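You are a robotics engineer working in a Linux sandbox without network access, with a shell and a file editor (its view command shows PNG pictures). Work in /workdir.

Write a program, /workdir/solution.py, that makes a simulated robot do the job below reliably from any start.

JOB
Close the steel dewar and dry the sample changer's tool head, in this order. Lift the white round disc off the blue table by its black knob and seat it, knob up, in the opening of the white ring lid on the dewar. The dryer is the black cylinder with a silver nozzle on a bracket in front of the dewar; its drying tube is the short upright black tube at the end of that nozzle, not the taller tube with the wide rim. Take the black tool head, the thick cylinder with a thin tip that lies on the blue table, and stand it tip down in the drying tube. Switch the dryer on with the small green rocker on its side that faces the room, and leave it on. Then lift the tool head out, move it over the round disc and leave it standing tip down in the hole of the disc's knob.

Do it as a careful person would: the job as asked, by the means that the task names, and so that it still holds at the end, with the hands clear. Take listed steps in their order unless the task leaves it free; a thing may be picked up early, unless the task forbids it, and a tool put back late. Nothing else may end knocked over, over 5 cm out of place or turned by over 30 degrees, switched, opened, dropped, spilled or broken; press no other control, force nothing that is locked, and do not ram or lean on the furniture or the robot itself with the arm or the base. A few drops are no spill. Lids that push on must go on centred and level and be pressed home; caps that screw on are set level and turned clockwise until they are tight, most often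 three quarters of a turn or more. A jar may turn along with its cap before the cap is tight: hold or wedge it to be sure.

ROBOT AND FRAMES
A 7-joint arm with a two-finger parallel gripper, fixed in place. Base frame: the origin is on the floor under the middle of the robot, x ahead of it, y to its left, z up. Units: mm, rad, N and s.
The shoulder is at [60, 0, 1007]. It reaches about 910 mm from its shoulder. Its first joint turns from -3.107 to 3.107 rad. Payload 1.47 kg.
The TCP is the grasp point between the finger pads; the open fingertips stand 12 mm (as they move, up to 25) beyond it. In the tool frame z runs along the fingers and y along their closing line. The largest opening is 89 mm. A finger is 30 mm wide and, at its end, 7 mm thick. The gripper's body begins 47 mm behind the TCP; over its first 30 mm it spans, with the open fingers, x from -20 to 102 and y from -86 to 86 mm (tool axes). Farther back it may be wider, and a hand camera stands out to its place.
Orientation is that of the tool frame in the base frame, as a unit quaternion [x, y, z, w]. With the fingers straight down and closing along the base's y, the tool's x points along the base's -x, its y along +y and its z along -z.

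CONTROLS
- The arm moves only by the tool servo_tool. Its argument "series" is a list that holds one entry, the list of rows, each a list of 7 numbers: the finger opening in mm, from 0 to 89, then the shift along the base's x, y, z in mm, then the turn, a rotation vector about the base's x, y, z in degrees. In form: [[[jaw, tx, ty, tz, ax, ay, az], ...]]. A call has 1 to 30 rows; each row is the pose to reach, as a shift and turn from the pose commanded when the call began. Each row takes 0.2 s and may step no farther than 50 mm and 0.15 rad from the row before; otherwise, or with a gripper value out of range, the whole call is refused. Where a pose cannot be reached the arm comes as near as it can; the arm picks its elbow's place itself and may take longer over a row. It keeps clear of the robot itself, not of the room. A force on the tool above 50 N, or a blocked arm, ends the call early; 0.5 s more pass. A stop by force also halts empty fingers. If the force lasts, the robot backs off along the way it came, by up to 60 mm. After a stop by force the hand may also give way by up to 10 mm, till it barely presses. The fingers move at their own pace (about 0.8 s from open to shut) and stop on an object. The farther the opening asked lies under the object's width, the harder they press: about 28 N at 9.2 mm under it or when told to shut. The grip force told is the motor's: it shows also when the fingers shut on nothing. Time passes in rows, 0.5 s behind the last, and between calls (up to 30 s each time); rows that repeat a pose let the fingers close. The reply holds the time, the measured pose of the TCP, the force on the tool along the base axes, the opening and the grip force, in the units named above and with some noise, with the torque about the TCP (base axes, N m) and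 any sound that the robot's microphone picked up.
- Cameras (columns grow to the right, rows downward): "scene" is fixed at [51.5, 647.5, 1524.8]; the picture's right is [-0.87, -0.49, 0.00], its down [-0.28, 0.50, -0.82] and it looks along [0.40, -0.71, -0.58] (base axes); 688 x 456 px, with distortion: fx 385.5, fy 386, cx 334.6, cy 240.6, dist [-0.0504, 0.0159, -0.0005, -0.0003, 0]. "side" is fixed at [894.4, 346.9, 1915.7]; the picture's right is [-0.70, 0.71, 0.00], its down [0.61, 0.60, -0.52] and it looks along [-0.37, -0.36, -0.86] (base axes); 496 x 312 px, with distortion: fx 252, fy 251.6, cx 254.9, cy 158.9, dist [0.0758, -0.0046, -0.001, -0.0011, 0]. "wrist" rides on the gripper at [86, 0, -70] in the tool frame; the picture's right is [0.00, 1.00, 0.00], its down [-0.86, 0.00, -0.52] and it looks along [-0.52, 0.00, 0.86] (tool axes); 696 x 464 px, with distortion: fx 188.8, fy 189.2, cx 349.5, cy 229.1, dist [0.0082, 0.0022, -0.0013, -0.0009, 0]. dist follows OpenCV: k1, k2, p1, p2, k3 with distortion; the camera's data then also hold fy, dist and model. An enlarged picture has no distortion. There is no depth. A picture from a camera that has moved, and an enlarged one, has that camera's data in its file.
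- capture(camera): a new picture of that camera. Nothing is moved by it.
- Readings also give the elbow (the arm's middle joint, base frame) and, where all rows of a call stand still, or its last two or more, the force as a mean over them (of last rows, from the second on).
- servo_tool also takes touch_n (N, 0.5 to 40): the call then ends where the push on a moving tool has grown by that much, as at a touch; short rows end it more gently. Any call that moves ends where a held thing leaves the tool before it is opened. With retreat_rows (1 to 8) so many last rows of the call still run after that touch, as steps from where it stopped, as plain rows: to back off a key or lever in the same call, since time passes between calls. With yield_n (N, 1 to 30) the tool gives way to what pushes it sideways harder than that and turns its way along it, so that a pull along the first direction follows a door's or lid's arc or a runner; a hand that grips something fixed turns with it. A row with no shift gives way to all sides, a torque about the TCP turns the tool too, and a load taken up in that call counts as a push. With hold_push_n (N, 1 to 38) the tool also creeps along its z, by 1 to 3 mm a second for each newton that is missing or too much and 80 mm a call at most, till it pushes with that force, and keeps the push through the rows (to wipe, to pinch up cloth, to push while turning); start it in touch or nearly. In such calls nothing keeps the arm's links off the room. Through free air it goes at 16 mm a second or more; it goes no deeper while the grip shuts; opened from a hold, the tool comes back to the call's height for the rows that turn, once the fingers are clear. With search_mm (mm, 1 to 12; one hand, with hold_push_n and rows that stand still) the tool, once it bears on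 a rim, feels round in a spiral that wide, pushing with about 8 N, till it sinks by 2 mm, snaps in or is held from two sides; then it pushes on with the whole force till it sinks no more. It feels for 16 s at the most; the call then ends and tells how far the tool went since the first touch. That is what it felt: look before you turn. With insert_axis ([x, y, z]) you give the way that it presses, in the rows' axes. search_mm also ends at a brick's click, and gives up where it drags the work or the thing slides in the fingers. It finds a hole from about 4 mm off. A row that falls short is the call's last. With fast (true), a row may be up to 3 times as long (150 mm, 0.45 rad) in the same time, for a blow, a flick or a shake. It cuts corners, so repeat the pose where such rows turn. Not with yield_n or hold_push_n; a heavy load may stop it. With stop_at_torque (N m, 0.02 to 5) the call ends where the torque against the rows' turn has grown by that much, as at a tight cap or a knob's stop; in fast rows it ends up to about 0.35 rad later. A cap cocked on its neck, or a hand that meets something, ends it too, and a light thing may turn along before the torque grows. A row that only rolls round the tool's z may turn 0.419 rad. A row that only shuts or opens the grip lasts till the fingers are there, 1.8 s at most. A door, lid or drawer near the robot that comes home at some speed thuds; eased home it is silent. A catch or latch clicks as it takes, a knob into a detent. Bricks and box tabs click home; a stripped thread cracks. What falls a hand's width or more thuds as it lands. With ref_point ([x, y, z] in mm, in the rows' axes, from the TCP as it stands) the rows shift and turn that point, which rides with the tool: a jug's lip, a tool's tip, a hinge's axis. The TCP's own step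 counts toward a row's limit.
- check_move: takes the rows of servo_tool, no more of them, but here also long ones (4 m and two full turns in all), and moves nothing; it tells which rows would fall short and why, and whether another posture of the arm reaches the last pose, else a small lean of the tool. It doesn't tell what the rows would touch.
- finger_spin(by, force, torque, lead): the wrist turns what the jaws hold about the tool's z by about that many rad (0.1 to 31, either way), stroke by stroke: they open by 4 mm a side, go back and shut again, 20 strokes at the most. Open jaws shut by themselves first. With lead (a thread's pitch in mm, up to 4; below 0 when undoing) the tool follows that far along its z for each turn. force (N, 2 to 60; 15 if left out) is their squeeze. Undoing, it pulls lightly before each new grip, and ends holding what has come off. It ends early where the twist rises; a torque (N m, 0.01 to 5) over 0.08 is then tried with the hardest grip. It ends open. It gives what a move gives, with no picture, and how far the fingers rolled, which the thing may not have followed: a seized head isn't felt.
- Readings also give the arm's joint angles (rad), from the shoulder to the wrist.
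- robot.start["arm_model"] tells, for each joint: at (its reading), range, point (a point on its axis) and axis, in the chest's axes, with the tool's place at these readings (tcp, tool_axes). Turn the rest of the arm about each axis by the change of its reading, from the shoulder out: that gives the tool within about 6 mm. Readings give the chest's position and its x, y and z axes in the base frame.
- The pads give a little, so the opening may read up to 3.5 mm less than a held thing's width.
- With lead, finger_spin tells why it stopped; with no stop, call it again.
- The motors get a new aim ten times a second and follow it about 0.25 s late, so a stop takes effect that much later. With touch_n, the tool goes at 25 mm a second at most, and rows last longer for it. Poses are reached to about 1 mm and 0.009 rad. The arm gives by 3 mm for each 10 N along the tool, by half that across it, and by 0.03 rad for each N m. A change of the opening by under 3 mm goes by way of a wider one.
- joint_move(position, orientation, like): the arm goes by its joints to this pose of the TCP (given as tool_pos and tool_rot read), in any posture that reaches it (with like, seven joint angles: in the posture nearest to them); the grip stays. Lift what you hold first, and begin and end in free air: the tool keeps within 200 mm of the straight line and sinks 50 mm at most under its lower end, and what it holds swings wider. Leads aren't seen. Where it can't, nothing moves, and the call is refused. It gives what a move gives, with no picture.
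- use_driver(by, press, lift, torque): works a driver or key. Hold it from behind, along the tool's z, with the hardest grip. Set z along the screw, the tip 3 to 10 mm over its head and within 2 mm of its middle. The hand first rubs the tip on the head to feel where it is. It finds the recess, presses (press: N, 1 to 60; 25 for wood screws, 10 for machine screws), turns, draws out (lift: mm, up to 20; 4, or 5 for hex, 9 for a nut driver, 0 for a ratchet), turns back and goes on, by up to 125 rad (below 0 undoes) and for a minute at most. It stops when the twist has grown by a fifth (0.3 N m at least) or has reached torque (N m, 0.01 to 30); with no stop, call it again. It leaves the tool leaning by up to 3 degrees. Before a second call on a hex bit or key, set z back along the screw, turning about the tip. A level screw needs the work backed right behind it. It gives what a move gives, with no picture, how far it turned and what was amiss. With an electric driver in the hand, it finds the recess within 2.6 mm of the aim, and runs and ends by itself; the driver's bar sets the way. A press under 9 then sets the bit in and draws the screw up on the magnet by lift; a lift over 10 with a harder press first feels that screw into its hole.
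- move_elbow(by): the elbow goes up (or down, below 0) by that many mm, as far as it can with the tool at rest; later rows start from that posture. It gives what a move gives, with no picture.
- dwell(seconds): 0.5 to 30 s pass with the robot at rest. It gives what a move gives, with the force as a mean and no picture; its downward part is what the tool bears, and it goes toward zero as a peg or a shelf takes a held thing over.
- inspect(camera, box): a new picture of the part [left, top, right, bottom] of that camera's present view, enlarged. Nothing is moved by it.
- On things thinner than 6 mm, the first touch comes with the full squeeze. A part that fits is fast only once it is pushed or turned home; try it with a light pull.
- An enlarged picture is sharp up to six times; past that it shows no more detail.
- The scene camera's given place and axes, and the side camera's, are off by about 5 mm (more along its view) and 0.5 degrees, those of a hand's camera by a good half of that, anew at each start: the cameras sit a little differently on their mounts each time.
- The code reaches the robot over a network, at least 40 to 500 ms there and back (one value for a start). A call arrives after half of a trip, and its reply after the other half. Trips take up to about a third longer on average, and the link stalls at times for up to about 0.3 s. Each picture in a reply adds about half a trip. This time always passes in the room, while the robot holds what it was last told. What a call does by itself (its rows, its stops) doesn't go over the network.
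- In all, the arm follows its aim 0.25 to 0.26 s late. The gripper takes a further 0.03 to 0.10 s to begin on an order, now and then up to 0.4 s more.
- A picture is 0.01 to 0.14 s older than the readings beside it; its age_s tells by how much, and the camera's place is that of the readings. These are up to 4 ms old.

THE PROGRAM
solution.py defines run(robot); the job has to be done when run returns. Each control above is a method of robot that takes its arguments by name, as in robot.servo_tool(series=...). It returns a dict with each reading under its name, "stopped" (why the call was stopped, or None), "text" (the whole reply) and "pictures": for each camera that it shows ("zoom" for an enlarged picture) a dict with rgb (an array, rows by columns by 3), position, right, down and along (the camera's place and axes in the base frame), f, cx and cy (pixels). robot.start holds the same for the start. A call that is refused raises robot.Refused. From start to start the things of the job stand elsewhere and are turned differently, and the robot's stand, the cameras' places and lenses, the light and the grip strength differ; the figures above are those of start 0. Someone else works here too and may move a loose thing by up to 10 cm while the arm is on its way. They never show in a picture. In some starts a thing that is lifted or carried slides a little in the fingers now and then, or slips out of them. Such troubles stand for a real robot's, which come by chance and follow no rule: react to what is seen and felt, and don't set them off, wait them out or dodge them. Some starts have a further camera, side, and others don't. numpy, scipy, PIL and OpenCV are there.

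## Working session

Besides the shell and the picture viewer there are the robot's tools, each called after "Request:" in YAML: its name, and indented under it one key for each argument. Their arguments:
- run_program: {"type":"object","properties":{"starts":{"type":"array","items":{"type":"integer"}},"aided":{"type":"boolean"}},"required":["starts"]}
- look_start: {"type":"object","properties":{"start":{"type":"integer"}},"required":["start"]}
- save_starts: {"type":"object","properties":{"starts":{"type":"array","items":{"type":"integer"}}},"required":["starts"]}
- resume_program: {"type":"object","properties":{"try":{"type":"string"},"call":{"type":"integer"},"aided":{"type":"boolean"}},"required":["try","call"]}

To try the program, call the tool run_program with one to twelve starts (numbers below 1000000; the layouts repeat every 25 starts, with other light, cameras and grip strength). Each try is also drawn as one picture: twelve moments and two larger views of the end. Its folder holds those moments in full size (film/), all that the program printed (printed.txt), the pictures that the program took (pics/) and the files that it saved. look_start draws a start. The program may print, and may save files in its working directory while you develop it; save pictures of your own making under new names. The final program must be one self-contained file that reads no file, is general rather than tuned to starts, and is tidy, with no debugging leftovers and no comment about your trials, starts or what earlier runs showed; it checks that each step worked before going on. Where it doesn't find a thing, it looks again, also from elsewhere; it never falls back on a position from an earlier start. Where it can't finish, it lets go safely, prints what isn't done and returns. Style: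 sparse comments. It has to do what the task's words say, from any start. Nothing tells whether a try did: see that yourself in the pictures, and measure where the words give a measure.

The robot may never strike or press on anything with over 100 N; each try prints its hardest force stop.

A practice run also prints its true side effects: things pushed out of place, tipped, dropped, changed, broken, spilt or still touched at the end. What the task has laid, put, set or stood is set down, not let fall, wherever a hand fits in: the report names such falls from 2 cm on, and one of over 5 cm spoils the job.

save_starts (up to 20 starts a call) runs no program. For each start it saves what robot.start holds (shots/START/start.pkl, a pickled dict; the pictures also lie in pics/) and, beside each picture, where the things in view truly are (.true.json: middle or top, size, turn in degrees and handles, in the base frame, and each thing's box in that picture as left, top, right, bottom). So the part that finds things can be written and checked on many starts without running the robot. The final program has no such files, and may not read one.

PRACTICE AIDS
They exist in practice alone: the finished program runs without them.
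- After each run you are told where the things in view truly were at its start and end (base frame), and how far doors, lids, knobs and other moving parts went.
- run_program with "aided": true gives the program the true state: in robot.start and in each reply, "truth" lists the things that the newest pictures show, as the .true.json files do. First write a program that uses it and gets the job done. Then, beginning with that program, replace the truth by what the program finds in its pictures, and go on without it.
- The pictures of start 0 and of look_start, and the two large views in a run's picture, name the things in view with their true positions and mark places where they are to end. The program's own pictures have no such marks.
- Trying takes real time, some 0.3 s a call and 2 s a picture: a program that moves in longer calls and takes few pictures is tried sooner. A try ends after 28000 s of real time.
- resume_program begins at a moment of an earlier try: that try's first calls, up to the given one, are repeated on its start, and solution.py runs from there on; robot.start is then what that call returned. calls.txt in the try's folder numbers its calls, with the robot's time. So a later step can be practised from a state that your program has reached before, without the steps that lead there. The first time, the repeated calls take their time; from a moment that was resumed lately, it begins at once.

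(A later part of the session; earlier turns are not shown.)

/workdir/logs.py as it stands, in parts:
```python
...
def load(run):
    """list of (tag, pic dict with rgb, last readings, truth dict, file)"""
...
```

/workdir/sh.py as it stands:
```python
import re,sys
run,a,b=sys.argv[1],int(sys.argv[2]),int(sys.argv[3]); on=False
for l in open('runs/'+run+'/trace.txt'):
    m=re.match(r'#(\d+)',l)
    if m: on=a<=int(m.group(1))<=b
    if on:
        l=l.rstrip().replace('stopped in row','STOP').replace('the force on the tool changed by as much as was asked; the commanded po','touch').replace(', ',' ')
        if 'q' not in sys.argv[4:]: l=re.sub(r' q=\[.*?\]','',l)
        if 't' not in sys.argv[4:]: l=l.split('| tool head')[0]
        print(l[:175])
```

```bash
cd /workdir && python3 sh.py 030_start10 17 34 q; python3 - <<'EOF'
import pickle,numpy as np,glob
from scipy.spatial.transform import Rotation as R
for run in sorted(glob.glob('/workdir/runs/030*')):
    L=pickle.load(open(run+'/log.pkl','rb'));T={}
    for i,e in enumerate(L):
        o=e['out']; T.update({t['name']:t for t in o.get('truth',[]) if e['pics']})
        if e['tag']=='take_disc' and o.get('gripper_force',0)>10 and L[i-1]['out'].get('gripper_force',0)<10:
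            r=R.from_quat(o['tool_rot']).as_matrix(); y=(T['round disc']['yaw']-np.degrees(np.arctan2(r[1,0],r[0,0])))
            print(run[-11:],'phase %.0f'%(min(y%45,45-y%45)),o['gripper_force'],[L[k]['out'].get('opening') for k in range(i,i+8)])
EOF
```

```text
#17 servo t=37 p=[678.5 184.3 913.1] F=[0.7 0.7 0.4] o=79.8 q=[0.27 0.66 0.03 1.26 -0.02 1.22 -1.27]
#18 inspect measure-disc | round disc [679.0 184.0 815.0] t0 y111.0 
      BEST measure q=0.99 [679.8 184.4 800.0] tilt 0.1 az 62
#19 servo t=39 p=[678.5 184.2 869.7] F=[0.2 0.6 0.2] o=79.8 q=[0.27 0.7 0.03 1.33 -0.02 1.12 -1.27]
#20 servo t=40 p=[678.5 184.3 851.5] F=[0.6 -0.6 -0.3] o=79.8 q=[0.27 0.72 0.03 1.35 -0.02 1.08 -1.27]
#21 servo t=44 p=[680.1 185.0 823.6] F=[-0.9 -0.4 1.1] o=79.8 q=[0.27 0.76 0.03 1.37 -0.03 1.02 -1.26] STOP 12: touch
#22 inspect measure-disc | round disc [679.0 184.0 815.0] t0 y111.0 
      BEST measure q=0.74 [679.6 184.9 799.9] tilt 0.7 az 87
#23 servo t=45 p=[679.4 185.2 823.3] F=[-1.4 -0.7 3.1] o=80.1 q=[0.27 0.75 0.03 1.37 -0.03 1.02 -1.26]
#24 servo t=46 p=[680.1 185.1 826.5] F=[-2.7 -0.6 6.8] o=70.6 q=[0.27 0.75 0.03 1.37 -0.03 1.02 -1.26]
#25 servo t=48 p=[679.5 185.3 846.3] F=[-0.6 -0.3 -3.5] o=70.6 q=[0.26 0.72 0.04 1.35 -0.03 1.06 -1.26]
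#26 dwell t=49 p=[679.3 185.3 846.0] F=[0.5 -0.1 -3.2] o=70.6 q=[0.26 0.72 0.04 1.35 -0.03 1.06 -1.26]
>> carry_disc
#27 servo t=54 p=[680.9 191.9 1080.9] F=[0.1 -0.2 -2.6] o=70.6 q=[0.28 0.71 0.06 0.72 -0.04 1.65 -1.26]
#28 servo t=57 p=[679.0 105.4 1082.6] F=[0.9 -1.5 0.9] o=0.0 q=[0.14 0.55 0.05 0.98 -0.02 1.55 -1.39] STOP 5: the held thing left the tool; the commanded pose is now the measu
!! seat_disc after call 28: a move was stopped: STOP 5: the held thing left the tool; the commanded pose is now the measured one
>> recover
#29 dwell t=58 p=[678.8 107.1 1081.8] F=[-1.4 0.0 -0.2] o=0.0 q=[0.14 0.55 0.05 0.98 -0.02 1.55 -1.39]
#30 servo t=60 p=[678.8 107.1 1081.8] F=[-0.1 0.2 0.2] o=88.7 q=[0.14 0.55 0.05 0.98 -0.02 1.55 -1.39]
#31 servo t=62 p=[673.9 108.9 1131.1] F=[-0.7 0.8 0.1] o=88.7 q=[0.15 0.66 0.05 0.63 -0.02 1.78 -1.39]
>> seat_disc
>> take_disc
>> locate-disc
#32 joint t=65 p=[587.7 -142.2 1214.0] F=[0.9 0.0 0.3] o=88.7 q=[-0.18 -0.18 -0.07 1.78 -0.02 0.94 0.02]
#33 capture locate-disc | round disc [760.0 155.0 820.0] t167 y166.0 
#34 inspect measure-disc | round disc [760.0 155.0 820.0] t167 y166.0 
      BEST measure q=0.00
030_start10 phase 21 20.8 [70.6, 70.6, 70.6, 70.6, 0.0, 0.0, 88.7, 88.7]
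030_start11 phase 6 27.1 [70.4, 70.4, 70.4, 70.4, 70.4, 70.4, 70.4, 82.6]
030_start12 phase 14 27.6 [70.8, 70.8, 70.8, 70.8, 70.8, 70.8, 70.8, 70.8]
030_start13 phase 6 27.5 [70.7, 70.7, 70.7, 70.7, 70.7, 70.7, 70.7, 70.5]
030_start14 phase 20 26.9 [70.6, 61.2, 42.8, 88.6, 88.6, 88.6, 88.6, 88.6]
030_start14 phase 20 27.8 [42.8, 88.6, 88.6, 88.6, 88.6, 88.6, 88.6, None]
030_start14 phase 0 27.6 [70.7, 70.7, 70.7, 70.7, 70.7, 70.7, 70.7, 82.3]
030_start15 phase 2 27.4 [71.1, 71.1, 71.1, 71.1, 71.1, 71.1, 71.1, 71.1]
030_start16 phase 0 27.0 [70.8, 70.8, 70.8, 70.8, 70.8, 70.8, 70.8, 81.5]
030_start17 phase 11 27.2 [70.9, 70.9, 70.9, 70.9, 70.9, 70.9, 70.9, 70.9]
```

Request:
run_program:
  starts: [18,19,20,21,22,23,24]
  aided: true

```text
start 18: the program ran to its end; ended at 228 s after 103 calls; force stops 0; side effects: none; picture: runs/031_start18/film.png
truly, at the start (base frame, mm): round disc middle [225.0, 636.0, 815.0], turned -118.0 degrees; ring lid seat top [528.0, 362.0, 1008.0], turned -45.0 degrees; tool head middle [56.0, 795.0, 825.0], turned -45.0 degrees; drying tube top [628.0, -84.0, 882.0], turned -45.0 degrees; disc port top [225.0, 636.0, 786.0], turned -118.0 degrees; ring lid middle [528.0, 362.0, 1005.0], turned -45.0 degrees
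truly, at the end (base frame, mm): round disc middle [528.0, 361.0, 1023.0], turned -118.0 degrees; ring lid seat top [528.0, 362.0, 1008.0], turned -45.0 degrees; tool head middle [526.0, 359.0, 1086.0], turned 29.0 degrees; drying tube top [628.0, -84.0, 882.0], turned -45.0 degrees; disc port top [528.0, 361.0, 994.0], turned -118.0 degrees; ring lid middle [528.0, 362.0, 1005.0], turned -45.0 degrees
truly, parts that move: dryer switch turns from 12 (shut) to -12 (open) degrees: 12 at the start, -12 to 12 on the way, -12 at the end; right mirror knob turns from -150 (shut) to 150 (open) degrees: 40 at the start, 40 to 40 on the way, 40 at the end; left mirror knob turns from -150 (shut) to 150 (open) degrees: 0 at the start, 0 to 0 on the way, 0 at the end; cream cable tag turns from -70 (shut) to 70 (open) degrees: -0 at the start, -0 to -0 on the way, -0 at the end; yellow cable tag turns from -70 (shut) to 70 (open) degrees: 0 at the start, 0 to 0 on the way, 0 at the end; goniometer turntable turns from -16 (shut) to 16 (open) degrees: 0 at the start, 0 to 0 on the way, 0 at the end; red stop button slides from 0 (shut) to 5 (open) mm: 0 at the start, 0 to 0 on the way, 0 at the end
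The dewar is closed, the dryer is on and the tool head stands in the disc's knob.

start 19: the program ran to its end; ended at 221 s after 108 calls; force stops 0; side effects: none; picture: runs/031_start19/film.png
truly, at the start (base frame, mm): round disc middle [451.0, 119.0, 815.0], turned 174.0 degrees; ring lid seat top [429.0, -268.0, 1008.0], turned -90.0 degrees; tool head middle [402.0, 372.0, 825.0], turned -90.0 degrees; drying tube top [185.0, -654.0, 882.0], turned -90.0 degrees; dryer switch middle [147.0, -498.0, 863.0], turned to 12.0 degrees (shut 12.0, open -12.0); disc port top [451.0, 119.0, 786.0], turned 174.0 degrees; ring lid middle [429.0, -268.0, 1005.0], turned -90.0 degrees; green sample puck middle [495.0, -228.0, 862.0], turned -90.0 degrees; blue sample puck middle [465.0, -334.0, 862.0], turned -90.0 degrees; yellow cable tag middle [431.0, -98.0, 825.0], turned to 0.0 degrees (shut -70.0, open 70.0); small spot lamp middle [648.0, -66.0, 943.0], turned -90.0 degrees
truly, at the end (base frame, mm): round disc middle [428.0, -268.0, 1023.0], turned 174.0 degrees; ring lid seat top [429.0, -268.0, 1008.0], turned -90.0 degrees; tool head middle [426.0, -267.0, 1086.0], turned -44.0 degrees; drying tube top [185.0, -654.0, 882.0], turned -90.0 degrees; dryer switch middle [147.0, -498.0, 863.0], turned to -12.0 degrees (shut 12.0, open -12.0); disc port top [428.0, -268.0, 994.0], turned 174.0 degrees; ring lid middle [429.0, -268.0, 1005.0], turned -90.0 degrees; yellow cable tag middle [431.0, -98.0, 825.0], turned to 0.0 degrees (shut -70.0, open 70.0); blue sample puck middle [465.0, -334.0, 862.0], turned -90.0 degrees; small spot lamp middle [648.0, -66.0, 943.0], turned -90.0 degrees; spot lamp lead middle [599.0, -41.0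, 883.0]
truly, parts that move: dryer switch turns from 12 (shut) to -12 (open) degrees: 12 at the start, -12 to 12 on the way, -12 at the end; yellow cable tag turns from -70 (shut) to 70 (open) degrees: 0 at the start, 0 to 0 on the way, 0 at the end; right mirror knob turns from -150 (shut) to 150 (open) degrees: 40 at the start, 40 to 40 on the way, 40 at the end; left mirror knob turns from -150 (shut) to 150 (open) degrees: 0 at the start, 0 to 0 on the way, 0 at the end; cream cable tag turns from -70 (shut) to 70 (open) degrees: -0 at the start, -0 to -0 on the way, -0 at the end; goniometer turntable turns from -16 (shut) to 16 (open) degrees: 0 at the start, 0 to 0 on the way, 0 at the end; red stop button slides from 0 (shut) to 5 (open) mm: 0 at the start, 0 to 0 on the way, 0 at the end
The dewar is closed, the dryer is on and the tool head stands in the disc's knob.

start 20: the program ran to its end; ended at 258 s after 104 calls; force stops 0; side effects: none; picture: runs/031_start20/film.png
truly, at the start (base frame, mm): round disc middle [395.0, 528.0, 815.0], turned -51.0 degrees; ring lid seat top [599.0, 291.0, 1008.0], turned -45.0 degrees; tool head middle [127.0, 725.0, 825.0], turned -45.0 degrees; drying tube top [699.0, -154.0, 882.0], turned -45.0 degrees; disc port top [395.0, 528.0, 786.0], turned -51.0 degrees; ring lid middle [599.0, 291.0, 1005.0], turned -45.0 degrees
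truly, at the end (base frame, mm): round disc middle [597.0, 288.0, 1023.0], turned -51.0 degrees; ring lid seat top [598.0, 289.0, 1008.0], turned -44.0 degrees; tool head middle [594.0, 286.0, 1086.0], turned 19.0 degrees; drying tube top [699.0, -154.0, 882.0], turned -45.0 degrees; dryer switch middle [562.0, -71.0, 863.0], turned to -12.0 degrees (shut 12.0, open -12.0); disc port top [597.0, 288.0, 994.0], turned -51.0 degrees; ring lid middle [598.0, 289.0, 1005.0], turned -44.0 degrees; blue sample puck middle [671.0, 270.0, 862.0], turned -45.0 degrees; yellow cable tag middle [480.0, 413.0, 825.0], turned to 0.0 degrees (shut -70.0, open 70.0)
truly, parts that move: yellow cable tag turns from -70 (shut) to 70 (open) degrees: 0 at the start, 0 to 0 on the way, 0 at the end; dryer switch turns from 12 (shut) to -12 (open) degrees: 12 at the start, -12 to 12 on the way, -12 at the end; right mirror knob turns from -150 (shut) to 150 (open) degrees: 40 at the start, 40 to 40 on the way, 40 at the end; left mirror knob turns from -150 (shut) to 150 (open) degrees: 0 at the start, 0 to 0 on the way, 0 at the end; cream cable tag turns from -70 (shut) to 70 (open) degrees: -0 at the start, -0 to -0 on the way, -0 at the end; goniometer turntable turns from -16 (shut) to 16 (open) degrees: 0 at the start, 0 to 0 on the way, 0 at the end; red stop button slides from 0 (shut) to 5 (open) mm: 0 at the start, 0 to 0 on the way, 0 at the end
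The dewar is closed, the dryer is on and the tool head stands in the disc's knob.

start 21: the program ran to its end; ended at 208 s after 104 calls; force stops 0; side effects: none; picture: runs/031_start21/film.png
truly, at the start (base frame, mm): round disc middle [642.0, 160.0, 815.0], turned 176.0 degrees; ring lid seat top [629.0, -218.0, 1008.0], turned -90.0 degrees; tool head middle [602.0, 422.0, 825.0], turned -90.0 degrees; drying tube top [385.0, -604.0, 882.0], turned -90.0 degrees; dryer switch middle [347.0, -448.0, 863.0], turned to 12.0 degrees (shut 12.0, open -12.0); disc port top [642.0, 160.0, 786.0], turned 176.0 degrees
truly, at the end (base frame, mm): round disc middle [629.0, -218.0, 1023.0], turned 176.0 degrees; ring lid seat top [629.0, -218.0, 1008.0], turned -90.0 degrees; tool head middle [625.0, -217.0, 1086.0], turned -29.0 degrees; drying tube top [385.0, -604.0, 882.0], turned -90.0 degrees; dryer switch middle [347.0, -448.0, 863.0], turned to -12.0 degrees (shut 12.0, open -12.0); disc port top [629.0, -218.0, 994.0], turned 176.0 degrees; ring lid middle [629.0, -218.0, 1005.0], turned -90.0 degrees; blue sample puck middle [665.0, -284.0, 862.0], turned -90.0 degrees; yellow cable tag middle [631.0, -48.0, 825.0], turned to 0.0 degrees (shut -70.0, open 70.0); small spot lamp middle [848.0, -16.0, 943.0], turned -90.0 degrees
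truly, parts that move: dryer switch turns from 12 (shut) to -12 (open) degrees: 12 at the start, -12 to 12 on the way, -12 at the end; yellow cable tag turns from -70 (shut) to 70 (open) degrees: 0 at the start, 0 to 0 on the way, 0 at the end; right mirror knob turns from -150 (shut) to 150 (open) degrees: 40 at the start, 40 to 40 on the way, 40 at the end; left mirror knob turns from -150 (shut) to 150 (open) degrees: 0 at the start, 0 to 0 on the way, 0 at the end; cream cable tag turns from -70 (shut) to 70 (open) degrees: -0 at the start, -0 to -0 on the way, -0 at the end; goniometer turntable turns from -16 (shut) to 16 (open) degrees: 0 at the start, 0 to 0 on the way, 0 at the end; red stop button slides from 0 (shut) to 5 (open) mm: 0 at the start, 0 to 0 on the way, 0 at the end
The dewar is closed, the dryer is on and the tool head stands in the disc's knob.

start 22: the program ran to its end; ended at 217 s after 105 calls; force stops 0; side effects: none; picture: runs/031_start22/film.png
truly, at the start (base frame, mm): round disc middle [255.0, 583.0, 815.0], turned -31.0 degrees; ring lid seat top [528.0, 291.0, 1008.0], turned -45.0 degrees; tool head middle [56.0, 724.0, 825.0], turned -45.0 degrees; drying tube top [628.0, -154.0, 882.0], turned -45.0 degrees; dryer switch middle [491.0, -71.0, 863.0], turned to 12.0 degrees (shut 12.0, open -12.0); disc port top [255.0, 583.0, 786.0], turned -31.0 degrees; ring lid middle [528.0, 291.0, 1005.0], turned -45.0 degrees
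truly, at the end (base frame, mm): round disc middle [530.0, 293.0, 1023.0], turned -23.0 degrees; ring lid seat top [530.0, 293.0, 1008.0], turned -44.0 degrees; tool head middle [527.0, 291.0, 1086.0], turned 23.0 degrees; drying tube top [628.0, -154.0, 882.0], turned -45.0 degrees; dryer switch middle [491.0, -71.0, 863.0], turned to -12.0 degrees (shut 12.0, open -12.0); disc port top [530.0, 293.0, 994.0], turned -23.0 degrees; ring lid middle [530.0, 293.0, 1005.0], turned -44.0 degrees; blue sample puck middle [600.0, 270.0, 862.0], turned -45.0 degrees
truly, parts that move: dryer switch turns from 12 (shut) to -12 (open) degrees: 12 at the start, -12 to 12 on the way, -12 at the end; right mirror knob turns from -150 (shut) to 150 (open) degrees: 40 at the start, 40 to 40 on the way, 40 at the end; left mirror knob turns from -150 (shut) to 150 (open) degrees: 0 at the start, 0 to 0 on the way, 0 at the end; cream cable tag turns from -70 (shut) to 70 (open) degrees: -0 at the start, -0 to -0 on the way, -0 at the end; yellow cable tag turns from -70 (shut) to 70 (open) degrees: 0 at the start, 0 to 0 on the way, 0 at the end; goniometer turntable turns from -16 (shut) to 16 (open) degrees: 0 at the start, 0 to 0 on the way, 0 at the end; red stop button slides from 0 (shut) to 5 (open) mm: 0 at the start, 0 to 0 on the way, 0 at the end
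The dewar is closed, the dryer is on and the tool head stands in the disc's knob.

start 23: the program ran to its end; ended at 284 s after 129 calls; force stops 1, the hardest at 60 N; side effects: none; picture: runs/031_start23/film.png
truly, at the start (base frame, mm): round disc middle [684.0, 252.0, 815.0], turned -8.0 degrees; ring lid seat top [679.0, -168.0, 1008.0], turned -90.0 degrees; tool head middle [652.0, 472.0, 825.0], turned -90.0 degrees; drying tube top [435.0, -554.0, 882.0], turned -90.0 degrees; disc port top [684.0, 252.0, 786.0], turned -8.0 degrees
truly, at the end (base frame, mm): round disc middle [676.0, -169.0, 1023.0], turned -7.0 degrees; ring lid seat top [677.0, -169.0, 1008.0], turned -89.0 degrees; tool head middle [673.0, -168.0, 1086.0], turned -24.0 degrees; drying tube top [435.0, -554.0, 882.0], turned -90.0 degrees; dryer switch middle [397.0, -398.0, 863.0], turned to -12.0 degrees (shut 12.0, open -12.0); disc port top [676.0, -169.0, 994.0], turned -7.0 degrees; ring lid middle [677.0, -169.0, 1005.0], turned -89.0 degrees; green sample puck middle [745.0, -128.0, 862.0], turned -90.0 degrees; yellow cable tag middle [681.0, 2.0, 825.0], turned to 0.0 degrees (shut -70.0, open 70.0)
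truly, parts that move: yellow cable tag turns from -70 (shut) to 70 (open) degrees: 0 at the start, 0 to 0 on the way, 0 at the end; dryer switch turns from 12 (shut) to -12 (open) degrees: 12 at the start, -12 to 12 on the way, -12 at the end; left mirror knob turns from -150 (shut) to 150 (open) degrees: 0 at the start, 0 to 0 on the way, 0 at the end; right mirror knob turns from -150 (shut) to 150 (open) degrees: 40 at the start, 40 to 40 on the way, 40 at the end; cream cable tag turns from -70 (shut) to 70 (open) degrees: -0 at the start, -0 to -0 on the way, -0 at the end; goniometer turntable turns from -16 (shut) to 16 (open) degrees: 0 at the start, 0 to 0 on the way, 0 at the end; red stop button slides from 0 (shut) to 5 (open) mm: 0 at the start, 0 to 0 on the way, 0 at the end
seat disc: the arm fell short of a pose
The dewar is closed, the dryer is on and the tool head stands in the disc's knob.

start 24: the program ran to its end; ended at 765 s after 363 calls; force stops 0; side effects: none; picture: runs/031_start24/film.png
truly, at the start (base frame, mm): round disc middle [612.0, 239.0, 815.0], turned -111.0 degrees; ring lid seat top [629.0, -168.0, 1008.0], turned -90.0 degrees; tool head middle [602.0, 472.0, 825.0], turned -90.0 degrees; drying tube top [385.0, -554.0, 882.0], turned -90.0 degrees; dryer switch middle [347.0, -398.0, 863.0], turned to 12.0 degrees (shut 12.0, open -12.0); disc port top [612.0, 239.0, 786.0], turned -111.0 degrees; ring lid middle [629.0, -168.0, 1005.0], turned -90.0 degrees
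truly, at the end (base frame, mm): round disc middle [632.0, -168.0, 1023.0], turned -108.0 degrees; ring lid seat top [631.0, -168.0, 1008.0], turned -90.0 degrees; tool head middle [441.0, -528.0, 888.0], turned -62.0 degrees; drying tube top [385.0, -554.0, 882.0], turned -90.0 degrees; dryer switch middle [347.0, -398.0, 863.0], turned to 12.0 degrees (shut 12.0, open -12.0); disc port top [632.0, -168.0, 994.0], turned -108.0 degrees
truly, parts that move: dryer switch turns from 12 (shut) to -12 (open) degrees: 12 at the start, 12 to 12 on the way, 12 at the end; cream cable tag turns from -70 (shut) to 70 (open) degrees: -0 at the start, -0 to -0 on the way, -0 at the end; yellow cable tag turns from -70 (shut) to 70 (open) degrees: 0 at the start, 0 to 0 on the way, 0 at the end; left mirror knob turns from -150 (shut) to 150 (open) degrees: 0 at the start, 0 to 0 on the way, 0 at the end; right mirror knob turns from -150 (shut) to 150 (open) degrees: 40 at the start, 40 to 40 on the way, 40 at the end; goniometer turntable turns from -16 (shut) to 16 (open) degrees: 0 at the start, 0 to 0 on the way, 0 at the end; red stop button slides from 0 (shut) to 5 (open) mm: 0 at the start, 0 to 0 on the way, 0 at the end
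seat disc: a move was stopped: stopped in row 9: the held thing left the tool; the commanded pose is now the measured one
stand tool in tube: a move was stopped: the held thing left the tool; the commanded pose is now the measured one
stand tool in tube: the tool head is not to be found
stand tool in tube: the tool head is not to be found
stand tool in tube: the tool head is not to be found
stand tool in tube: the tool head is not to be found
stand tool in tube: the tool head is not to be found
Not done: stand tool in tube, switch on, stand tool in knob, clear hand
```

```bash
cd /workdir && ls && cat mk.sh && cat src/a_base.py && cat src/b_arm.py
```

```text
armconst.py
cal.pkl
dev.py
grips.py
haz.py
haz2.py
kin.py
lib0.py
logs.py
main.py
main_tube.py
meas.py
mk.sh
mk_aided.sh
mk_exp.sh
montage.py
pics
runs
seat.py
sh.py
shots
slide.py
solution.py
src
src_v1
start0
t1.py
t10.py
t11.py
t12.py
t13.py
t14.py
t15.py
t16.py
t17.py
t18.py
t19.py
t2.py
t20.py
t21.py
t22.py
t23.py
t24.py
t25.py
t3.py
t4.py
t5.py
t6.py
t7.py
t8.py
t9.py
tools_list.py
tr.py
v
# sh mk.sh dev | final
cd /workdir
if [ "$1" = final ]; then cat src/a_base.py src/b_arm.py src/c_vision.py src/d_job.py > solution.py
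else cat src/a_base.py src/b_arm.py src/c_vision.py src/d_job.py src/dev_spy.py src/dev_wrap.py > solution.py; fi
python3 -c "import ast;ast.parse(open('/workdir/solution.py').read())" && wc -l solution.py
"""Close the dewar, dry the tool head and stand it in the disc. Units: mm, degrees, N."""
from copy import copy
from itertools import cycle
from typing import NamedTuple

import cv2
import numpy as np
from scipy.ndimage import gaussian_filter1d
from scipy.optimize import least_squares
from scipy.spatial.transform import Rotation

UP = np.array([0.0, 0.0, 1.0])
OPEN, SHUT = 89.0, 0.0
TABLE, SEAT, MOUTH = 800.0, 1008.0, 926.5  # heights of the table, the seat in the lid and the tube's mouth
CLEAR, CARRY = 1160.0, 1260.0  # heights at which the empty hand and the hand with the tool head cross the station
DISC_TOP, KNOB_TOP = 8.0, 31.0  # above the disc's underside
KNOB_GRIP = 68.5  # a smaller opening means that the fingers have left the knob's foot
TIP, HEAD = 45.0, -121.0  # the tool head's tip and the place to grip it, along its axis from its shoulder
SLANT = 40.0  # between the fingers and the held tool head: the wrist camera then sees the tip


class Trouble(Exception):
    """A step did not work out."""


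def unit(v):
    v = np.asarray(v, float)
    return v / np.linalg.norm(v, axis=-1, keepdims=True)


def norm(v):
    return float(np.linalg.norm(v))


def dot(a, b):
    return (a * b).sum(-1)


def turn(vector):
    return Rotation.from_rotvec(vector, degrees=True).as_matrix()


def turn_vector(matrix):
    return Rotation.from_matrix(matrix).as_rotvec(degrees=True)


def bearing(v):
    return float(np.degrees(np.arctan2(v[1], v[0])))


def heading(azimuth):
    return turn(azimuth * UP)[:, 0]


def angle(a, b):
    return float(np.degrees(np.arccos(np.clip(unit(a) @ unit(b), -1, 1))))


def wrap(degrees):
    return (degrees + 180) % 360 - 180


def swing(a, b):
    """The shortest rotation that takes direction a to direction b."""
    axis = np.cross(a, b)
    return turn(unit(axis) * angle(a, b)) if norm(axis) > 1e-9 else np.eye(3)


def aim(azimuth, tilt, roll=0.0):
    """Fingers tilted from straight down toward the azimuth; unrolled, the camera is on top."""
    return turn(azimuth * UP) @ turn([0, -tilt, 0]) @ np.diag([1.0, -1.0, -1.0]) @ turn(roll * UP)


def at_height(point, z):
    return np.array([point[0], point[1], z])


def fingertip(opening):
    """How far the fingertips stand beyond the TCP."""
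    return float(np.interp(opening, [0, 28, 57, 72, 80, 89], [24.4, 25, 21.9, 18.1, 15.7, 12.4]))


class Kinematics:
    def __init__(self, start):
        model = start["arm_model"]
        chest, origin = np.array(start["chest axes"]).T, np.array(start["chest position"])
        self.zero = np.array(model["at"])
        self.low, self.high = np.array(model["range"]).T
        self.points = np.array(model["point"]) @ chest.T + origin
        self.axes = unit(np.array(model["axis"]) @ chest.T)
        self.tcp = chest @ model["tcp"] + origin
        self.rot = Rotation.from_matrix(chest @ np.array(model["tool_axes"]).T).as_matrix()
        self.shoulder = self.points[0]

    def forward(self, q):
        steps = Rotation.from_rotvec(self.axes * (q - self.zero)[:, None]).as_matrix()
        rot, shift, points, axes = np.eye(3), np.zeros(3), [], []
        for point, axis, step in zip(self.points, self.axes, steps):
            points.append(rot @ point + shift)
            axes.append(rot @ axis)
            shift = shift + rot @ (point - step @ point)
            rot = rot @ step
        return rot @ self.tcp + shift, rot @ self.rot, np.array(points), np.array(axes)

    def _strain(self, q):
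        """Residuals that favour an upright elbow, a plain wrist and room to the joints' ends."""
        room = np.minimum(q - self.low, self.high - q)
        stretch = max(0.0, 1.0 - q[3])
        return np.r_[q[2], 0.35 * q[4], 3 * np.maximum(0, 0.4 - room), 3 * stretch]

    def posture(self, pos, rot, near):
        """The most comfortable joint angles for a pose and their cost, or (None, inf)."""
        def residuals(q):
            p, r = self.forward(q)[:2]
            return np.r_[p - pos, 4 * turn_vector(r @ rot.T), self._strain(q)]

        azimuth = np.radians(bearing(pos - self.shoulder))
        best = None, np.inf
        for roll in (0.0, 2.2, -2.2):
            seed = np.clip([azimuth, 0.3, 0, 1.6, 0, 0.9, roll], self.low + 0.1, self.high - 0.1)
            fit = least_squares(residuals, seed, bounds=(self.low, self.high), max_nfev=40, ftol=1e-4)
            cost = norm(fit.fun[6:]) ** 2 + 0.002 * norm(fit.x - near) ** 2
            if norm(fit.fun[:6]) < 1.5 and cost < best[1]:
                best = fit.x, cost
        return best


class Arm:
    def __init__(self, robot):
        self.robot = robot
        self.state = robot.start
        self.model = Kinematics(robot.start)
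        self.jaw = OPEN
        self.heard = ""
        self.commanded = self.pos, self.rot

    @property
    def pos(self):
        return np.array(self.state["tool_pos"], float)

    @property
    def rot(self):
        return Rotation.from_quat(self.state["tool_rot"]).as_matrix()

    @property
    def joints(self):
        return np.array(self.state["joint angles"], float)

    @property
    def opening(self):
        return self.state["opening"]

    @property
    def holding(self):
        return self.jaw == SHUT and 50 < self.opening < 76

    def radial(self, point):
        return bearing(point - self.model.shoulder)

    def _note(self, reply, commanded):
        self.state = reply
        followed = not reply["stopped"] and self._is_at(*commanded)
        self.commanded = commanded if followed else (self.pos, self.rot)
        self.heard += " ".join(line for line in reply["text"].splitlines() if line.startswith("heard"))
        return reply["stopped"]

    def _rows(self, poses, **options):
        """Passes through the poses, one a row. Returns why it stopped early, or None."""
        for first in range(0, len(poses), 30):
            part, (pos, rot) = poses[first:first + 30], self.commanded
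            rows = [[self.jaw, *(p - pos), *turn_vector(r @ rot.T)] for p, r in part]
            stopped = self._note(self.robot.servo_tool(series=[np.round(rows, 4).tolist()], **options), part[-1])
            if stopped:
                return stopped
        return None

    def line(self, pos, rot=None, step=25.0, touch=None):
        """Moves the TCP straight to a pose. Returns why it stopped early, or None."""
        start, first = self.commanded
        twist = np.zeros(3) if rot is None else turn_vector(rot @ first.T)
        count = int(max(norm(pos - start) / step, norm(twist) / 5)) + 1
        poses = [(start + (pos - start) * k, turn(twist * k) @ first) for k in np.arange(1, count + 1) / count]
        return self._rows(poses, **({"touch_n": touch} if touch else {}))

    def move(self, pos, rot=None, step=25.0):
        """A straight move through free air that has to arrive."""
        rot = self.commanded[1] if rot is None else rot
        stopped = self.line(pos, rot, step)
        if stopped:
            raise Trouble("a move was stopped: " + stopped)
        if not self._is_at(pos, rot):
            self.travel(pos, rot)

    def feel(self, shift, force, step=2.0):
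        """Moves slowly by the shift, or until a touch. Returns whether it touched."""
        return bool(self.line(self.commanded[0] + shift, step=step, touch=force))

    def settle(self):
        """Presses lightly and feels round until what it holds sinks into place."""
        self._rows([self.commanded] * 3, hold_push_n=8, search_mm=4)
        self.commanded = self.pos, self.rot

    def _is_at(self, pos, rot):
        return norm(pos - self.pos) < 6 and norm(turn_vector(rot @ self.rot.T)) < 2.5

    def travel(self, pos, rot):
        """Goes by the joints, in short legs, to a comfortable posture at the pose."""
        start = self.joints
        goal = self.model.posture(pos, rot, start)[0]
        if goal is None:
            raise Trouble("a pose is out of reach")
        change = goal - start
        legs = int(abs(change[0] + change[2]) / 0.9) + 1
        for leg in range(1, legs + 1):
            q = start + change * leg / legs
            p, r = (pos, rot) if leg == legs else self.model.forward(q)[:2]
            try:
                stopped = self._note(self.robot.joint_move(
                    position=p.tolist(), orientation=Rotation.from_matrix(r).as_quat().tolist(), like=q.tolist()), (p, r))
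            except self.robot.Refused:
                count = int(np.abs(q - self.joints).sum() / 0.06) + 2
                path = np.linspace(self.joints, q, count)[1:]
                stopped = self._rows([self.model.forward(k)[:2] for k in path])
            if stopped:
                raise Trouble("a move was stopped: " + stopped)
        if not self._is_at(pos, rot):
            self.line(pos, rot)
        if not self._is_at(pos, rot):
            raise Trouble("the arm fell short of a pose")

    def go(self, pos, rot, height=CLEAR):
        """Goes up, across over the furniture, and down."""
        if self.pos[2] < height - 50:
            self.move(self.within_reach(at_height(self.pos, height), self.rot))
        if pos[2] < height - 50:
            self.travel(self.within_reach(at_height(pos, height), rot), rot)
            self.move(pos, rot)
        else:
            self.travel(pos, rot)

    def reaches(self, pos, rot, bend=0.7):
        q = self.model.posture(pos, rot, self.joints)[0]
        return q is not None and q[3] > bend

    def within_reach(self, pos, rot):
        """The position, drawn toward the robot until the elbow stays well bent."""
        inward = -heading(self.radial(pos))
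        for pull in range(0, 300, 30):
            if self.reaches(pos + pull * inward, rot, bend=1.0):
                break
        return pos + pull * inward

    def leaned(self, pos, rot):
        """The orientation, leaned outward no more than it takes to reach the position."""
        for lean in range(20):
            leaned = swing(-UP, aim(self.radial(pos), lean)[:, 2]) @ rot
            if self.reaches(pos, leaned):
                return leaned
        raise Trouble("a pose is out of reach")

    def grip(self, opening):
        self.jaw = float(opening)
        self._rows([self.commanded])

    def rest(self, seconds):
        self._note(self.robot.dwell(seconds=seconds), self.commanded)

    def weight(self):
        self.rest(0.8)
        return -self.state["mean force"][2]
```

```bash
cd /workdir && cat src/d_job.py
```

```text
def lying(place):
    """The tool head on the table: it rests on its thick end and its tip."""
    return Pose(at_height(place, TABLE + 16), aim(0, 83)[:, 2])


class Job:
    def __init__(self, robot):
        self.robot = robot
        self.arm = Arm(robot)
        self.eye = Eye(robot, self.arm)
        self.lid = self.tube = self.knob = self.along_table = None
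        self.knob_side = 0  # a second grip on the knob comes from another side
        self.disc_hints, self.tool_hints = [], []
        self.tool_hole = None  # the hole in which the tool head may be standing
        self.taken_at = None  # the hand's pose when it shut on what it holds

    def sightings(self, thing, height):
        """Where the first pictures seem to show a thing, the likeliest place first."""
        poses = Pose(grid(at_height(self.arm.model.shoulder, height), 820, thing.step))
        scores = [thing.sketch.match(Picture(data), poses, 0.9 * thing.step)
                  for data in self.robot.start["pictures"].values()]
        return [Pose(poses.origin[score.argmax()]) for score in sorted(scores, key=np.max, reverse=True)]

    def find_lid(self):
        rough = self.eye.locate(LID, self.sightings(LID, SEAT))
        self.lid = self.eye.calibrate(Pose(at_height(rough.origin, SEAT))).origin
        self.disc_hints = self.sightings(DISC, TABLE)

    def find_tube(self):
        tube = self.eye.locate(TUBE, [Pose(at_height(self.lid + 450 * heading(self.along_table + 150), MOUTH))])
        self.eye.face(tube.origin, -20, 40, 240)
        tube = self.eye.measure(TUBE, tube, half=6)
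        if tube is None:
            raise Trouble("the drying tube is not where it was first seen")
        self.tube = tube.origin

    def seat_disc(self):
        if not self.arm.holding:
            self.take_disc()
        self.carry_disc()
        self.lay_disc()
        self.eye.face(self.lid, 0, 30, 250)
        disc = self.eye.measure(DISC, Pose(self.lid))
        if not disc or norm(disc.origin - self.lid) > 7 or disc.origin[2] > SEAT + 1.7 or angle(disc.axis, UP) > 1.2:
            raise Trouble("the disc does not lie in its seat")
        self.knob = at_height(disc.origin, SEAT + KNOB_TOP)

    def disc_grasp(self, disc):
        """Fingertips flat on the disc; beside the dewar, the camera is turned away from it."""
        arm, outward, above = self.arm, disc.origin - self.lid, disc.at(50)
        azimuth = bearing(outward) if norm(outward) > 200 else arm.radial(above)
        tilt = swing(UP, disc.axis) if angle(disc.axis, UP) > 1.5 else np.eye(3)
        rot = tilt @ aim(azimuth + self.knob_side, 0)
        if not arm.reaches(above, rot):
            rot = arm.leaned(above, tilt @ aim(arm.radial(above), 0))
        return disc.at(DISC_TOP) - fingertip(80) * rot[:, 2], rot

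    def take_disc(self):
        """The knob is a cone that holds only at its foot, so the fingertips go down onto the disc."""
        arm = self.arm
        disc = self.eye.locate(DISC, self.disc_hints)
        self.disc_hints.insert(0, Pose(disc.origin))
        if self.along_table is None:
            self.along_table = bearing(disc.origin - self.lid)
        grasp, rot = self.disc_grasp(disc)
        arm.go(arm.within_reach(grasp + 90 * UP, rot), rot)
        arm.grip(80)
        disc = self.eye.measure(DISC, disc)
        if not disc:
            raise Trouble("the disc is no longer where it was")
        grasp, rot = self.disc_grasp(disc)
        arm.move(arm.within_reach(grasp + 45 * UP, rot), rot)
        arm.move(grasp + 28 * UP, step=10)
        touched = arm.feel(-36 * UP, 3, step=3)
        there = self.eye.measure(DISC, disc, half=6)
        if not touched or not there or norm((there.origin - disc.origin)[:2]) > 4 or arm.pos[2] > grasp[2] + 6:
            raise Trouble("the knob is not between the fingers")
        arm.line(arm.commanded[0] - 2 * UP)
        self.shut()
        self.knob_side = 22 - self.knob_side
        arm.line(arm.pos + 20 * UP, step=4)
        if arm.opening < KNOB_GRIP or arm.weight() < 1.2:
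            self.let_go()
            raise Trouble("the knob slid out of the fingers")

    def carry_disc(self):
        """Raises the disc over the table, clear of the dewar's flange, and takes it low over the lid."""
        arm, over = self.arm, self.lid + 72 * UP
        level = aim(bearing(arm.rot[:, 0]), 0)
        if arm.pos[2] < SEAT:
            outward = at_height(arm.pos - self.lid, 0)
            beside = over + 360 * unit(outward)
            if norm(outward) < 350:
                arm.move(at_height(beside, arm.pos[2]), step=15)
            arm.move(beside, arm.leaned(beside, level))
        self.disc_hints.insert(0, Pose(self.lid))
        arm.move(over, arm.leaned(over, level))
        if arm.opening < KNOB_GRIP:
            self.let_go()
            raise Trouble("the knob slid in the fingers")

    def lay_disc(self):
        arm = self.arm
        rot = arm.leaned(self.lid + 30 * UP, aim(bearing(arm.rot[:, 0]), 0))
        seated = self.lid - (fingertip(arm.opening) + DISC_TOP) * rot[:, 2]
        arm.move(seated + 14 * UP, rot, step=6)
        arm.feel(-22 * UP, 4)
        if arm.holding and arm.pos[2] > seated[2] + 2:
            arm.settle()
        arm.grip(82)
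        arm.move(arm.within_reach(arm.pos + 40 * UP, rot), step=10)
        arm.grip(OPEN)

    def shut(self):
        self.arm.grip(SHUT)
        self.taken_at = self.arm.pos, self.arm.rot

    def let_go(self):
        """Lowers whatever is between the fingers until it is borne, and opens."""
        if self.arm.jaw == SHUT and self.arm.opening > 4:
            self.arm.feel(-70 * UP, 3, step=3)
        self.arm.grip(OPEN)

    def stand_tool_in_tube(self):
        self.stand_tool(self.tube)

    def stand_tool_in_knob(self):
        self.stand_tool(self.knob)

    def stand_tool(self, hole):
        if not self.arm.holding:
            self.take_tool()
        self.insert_tool(hole)
        if self.eye.standing_tool(hole) is None:
            raise Trouble("the tool head does not stand in the hole")

    def upright_grasp(self, hole):
        return aim(self.arm.radial(hole) - 20, SLANT, 180)

    def stand_back(self, hole, rot):
        """A place behind the tool head in a hole, from which the camera sees all of it."""
        return hole - HEAD * UP - 35 * rot[:, 2] - 45 * heading(bearing(rot[:, 2]))

    def take_tool(self):
        arm, tool = self.arm, None
        if self.tool_hole is not None:
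            rot = self.upright_grasp(self.tool_hole)
            arm.go(self.stand_back(self.tool_hole, rot), rot, CARRY)
            tool = self.eye.standing_tool(self.tool_hole)
        if tool:
            rot = swing(-UP, tool.axis) @ rot
            stopped = arm.line(tool.at(HEAD) - 5 * rot[:, 2], rot, step=10, touch=5)
        else:
            stopped = self.reach_lying_tool()
        if stopped:
            raise Trouble("the fingers met something on their way to the tool head")
        self.shut()
        if not 50 < arm.opening < 62:
            arm.grip(OPEN)
            raise Trouble("the fingers missed the tool head's thick end")
        arm.line(arm.pos + 60 * UP, step=6)
        if not 50 < arm.opening < 62 or arm.weight() < 1.8:
            self.let_go()
            raise Trouble("the tool head did not come up with the hand")

    def reach_lying_tool(self):
        arm = self.arm
        tool = self.eye.locate(TOOL, self.tool_hints + [lying(self.lid + 600 * heading(self.along_table))])
        self.tool_hints = [lying(tool.origin)]
        for gap in (80, 0):
            rot = aim(bearing(tool.axis), 83 - SLANT)
            grasp = tool.at(HEAD) - (5 + gap) * rot[:, 2]
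            if gap:
                arm.go(grasp, rot)
            elif arm.line(grasp, rot, step=10, touch=5):
                return True
            before, tool = tool, self.eye.measure(TOOL, tool, half=9)
            if tool is None or norm(tool.at(HEAD) - before.at(HEAD)) > 8:
                raise Trouble("the tool head is no longer where it was")
        return False

    def insert_tool(self, hole):
        arm = self.arm
        rot = self.upright_grasp(hole)
        arm.go(arm.within_reach(at_height(hole, CARRY), rot), rot, CARRY)
        for _ in range(4):
            tool = self.eye.held_tool()
            upright = swing(tool.axis, -UP)
            rot, inserted = upright @ arm.rot, hole + upright @ (arm.pos - tool.origin)
            hover = arm.within_reach(inserted + (TIP + 55) * UP, rot)
            if angle(tool.axis, -UP) < 1.5 and norm(hover - arm.pos) < 10:
                break
            arm.move(hover, rot, step=15)
        arm.move(inserted + (TIP + 10) * UP, rot, step=10)
        arm.feel(-(TIP + 18) * UP, 4, step=3)
        if arm.pos[2] > inserted[2] + 12:
            raise Trouble("the tool head's tip missed the hole")
        self.tool_hole = hole
        arm.grip(OPEN)
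        arm.rest(1)
        arm.move(arm.pos - 30 * rot[:, 2] - 45 * heading(bearing(rot[:, 2])), step=15)

    def find_rocker(self, rot, tips):
        """Triangulates the green rocker from two places in front of the dryer."""
        guess = at_height(self.tube + 160 * heading(self.along_table + 10), MOUTH - 65)
        back, rays = -heading(bearing(rot[:, 2])), []
        for out, up in ((110, 160), (100, 20), (130, 90), (70, 120)):
            self.arm.go(guess + out * back + up * UP - tips, rot, CLEAR if not rays else TABLE)
            picture = self.eye.zoom(Pose(guess), [0], 90)
            patch = green_patch(picture)
            if patch:
                rays.append((np.eye(3) - np.outer(patch[0], patch[0]), picture.eye))
            if len(rays) == 2:
                rocker = np.linalg.solve(sum(a for a, _ in rays), sum(a @ eye for a, eye in rays))
                if all(norm(a @ (rocker - eye)) < 4 for a, eye in rays) and norm(rocker - guess) < 90:
                    return rocker
                rays.pop(0)
        raise Trouble("the green rocker is not to be found")

    def switch_on(self):
        """Presses the rocker's upper half, marked I, with the edge of the shut fingers."""
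        arm = self.arm
        facing = bearing(self.lid - self.tube) - 58
        rot, inward = aim(facing - 12, 55), heading(facing)
        tips = rot @ [15, 0, fingertip(SHUT)]
        arm.move(arm.within_reach(at_height(arm.pos, CLEAR), arm.rot))
        arm.grip(SHUT)
        rocker = self.find_rocker(rot, tips)
        ready = rocker + 10 * UP - 70 * inward - tips
        arm.move(ready, rot)
        before = green_patch(self.eye.zoom(Pose(rocker), [0], 45))
        arm.move(ready + 54 * inward)
        arm.heard = ""
        arm.feel(24 * inward, 8, step=1.5)
        arm.move(ready)
        after = green_patch(self.eye.zoom(Pose(rocker), [0], 45))
        arm.move(ready - 20 * inward + 200 * UP)
        arm.grip(OPEN)
        if "click" not in arm.heard and not (before and after and after[1] > 1.08 * before[1]):
            raise Trouble("the rocker did not tip over")
        arm.rest(10)

    def clear_hand(self):
        self.arm.move(self.arm.pos - 60 * heading(bearing(self.arm.rot[:, 2])) + 40 * UP)

    def recover(self):
        """Leaves the hand empty and free, unless it still holds its load."""
        arm = self.arm
        arm.rest(1)
        if not arm.holding:
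            self.let_go()
            arm.line(arm.pos - 50 * arm.rot[:, 2], step=10)

    def put_back(self):
        """Sets a held thing down where it was taken up, and lifts the hand."""
        arm = self.arm
        if arm.holding:
            pos, rot = self.taken_at
            arm.go(arm.within_reach(pos + 100 * UP, rot), rot, CARRY)
            arm.move(pos + 60 * UP)
        self.let_go()
        arm.move(arm.pos - 50 * arm.rot[:, 2], step=10)

    def attempt(self, step, tries=6):
        for _ in range(tries):
            try:
                step()
                return True
            except (Trouble, self.robot.Refused) as trouble:
                print(f"{step.__name__.replace('_', ' ')}: {trouble}")
                self.recover()
        return False


def run(robot):
    job = Job(robot)
    steps = [job.find_lid, job.seat_disc, job.find_tube, job.stand_tool_in_tube, job.switch_on,
             job.stand_tool_in_knob, job.clear_hand]
    for done, step in enumerate(steps):
        if not job.attempt(step):
            job.attempt(job.put_back, tries=1)
            print("Not done:", ", ".join(step.__name__.replace("_", " ") for step in steps[done:]))
            return
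    print("The dewar is closed, the dryer is on and the tool head stands in the disc's knob.")
```

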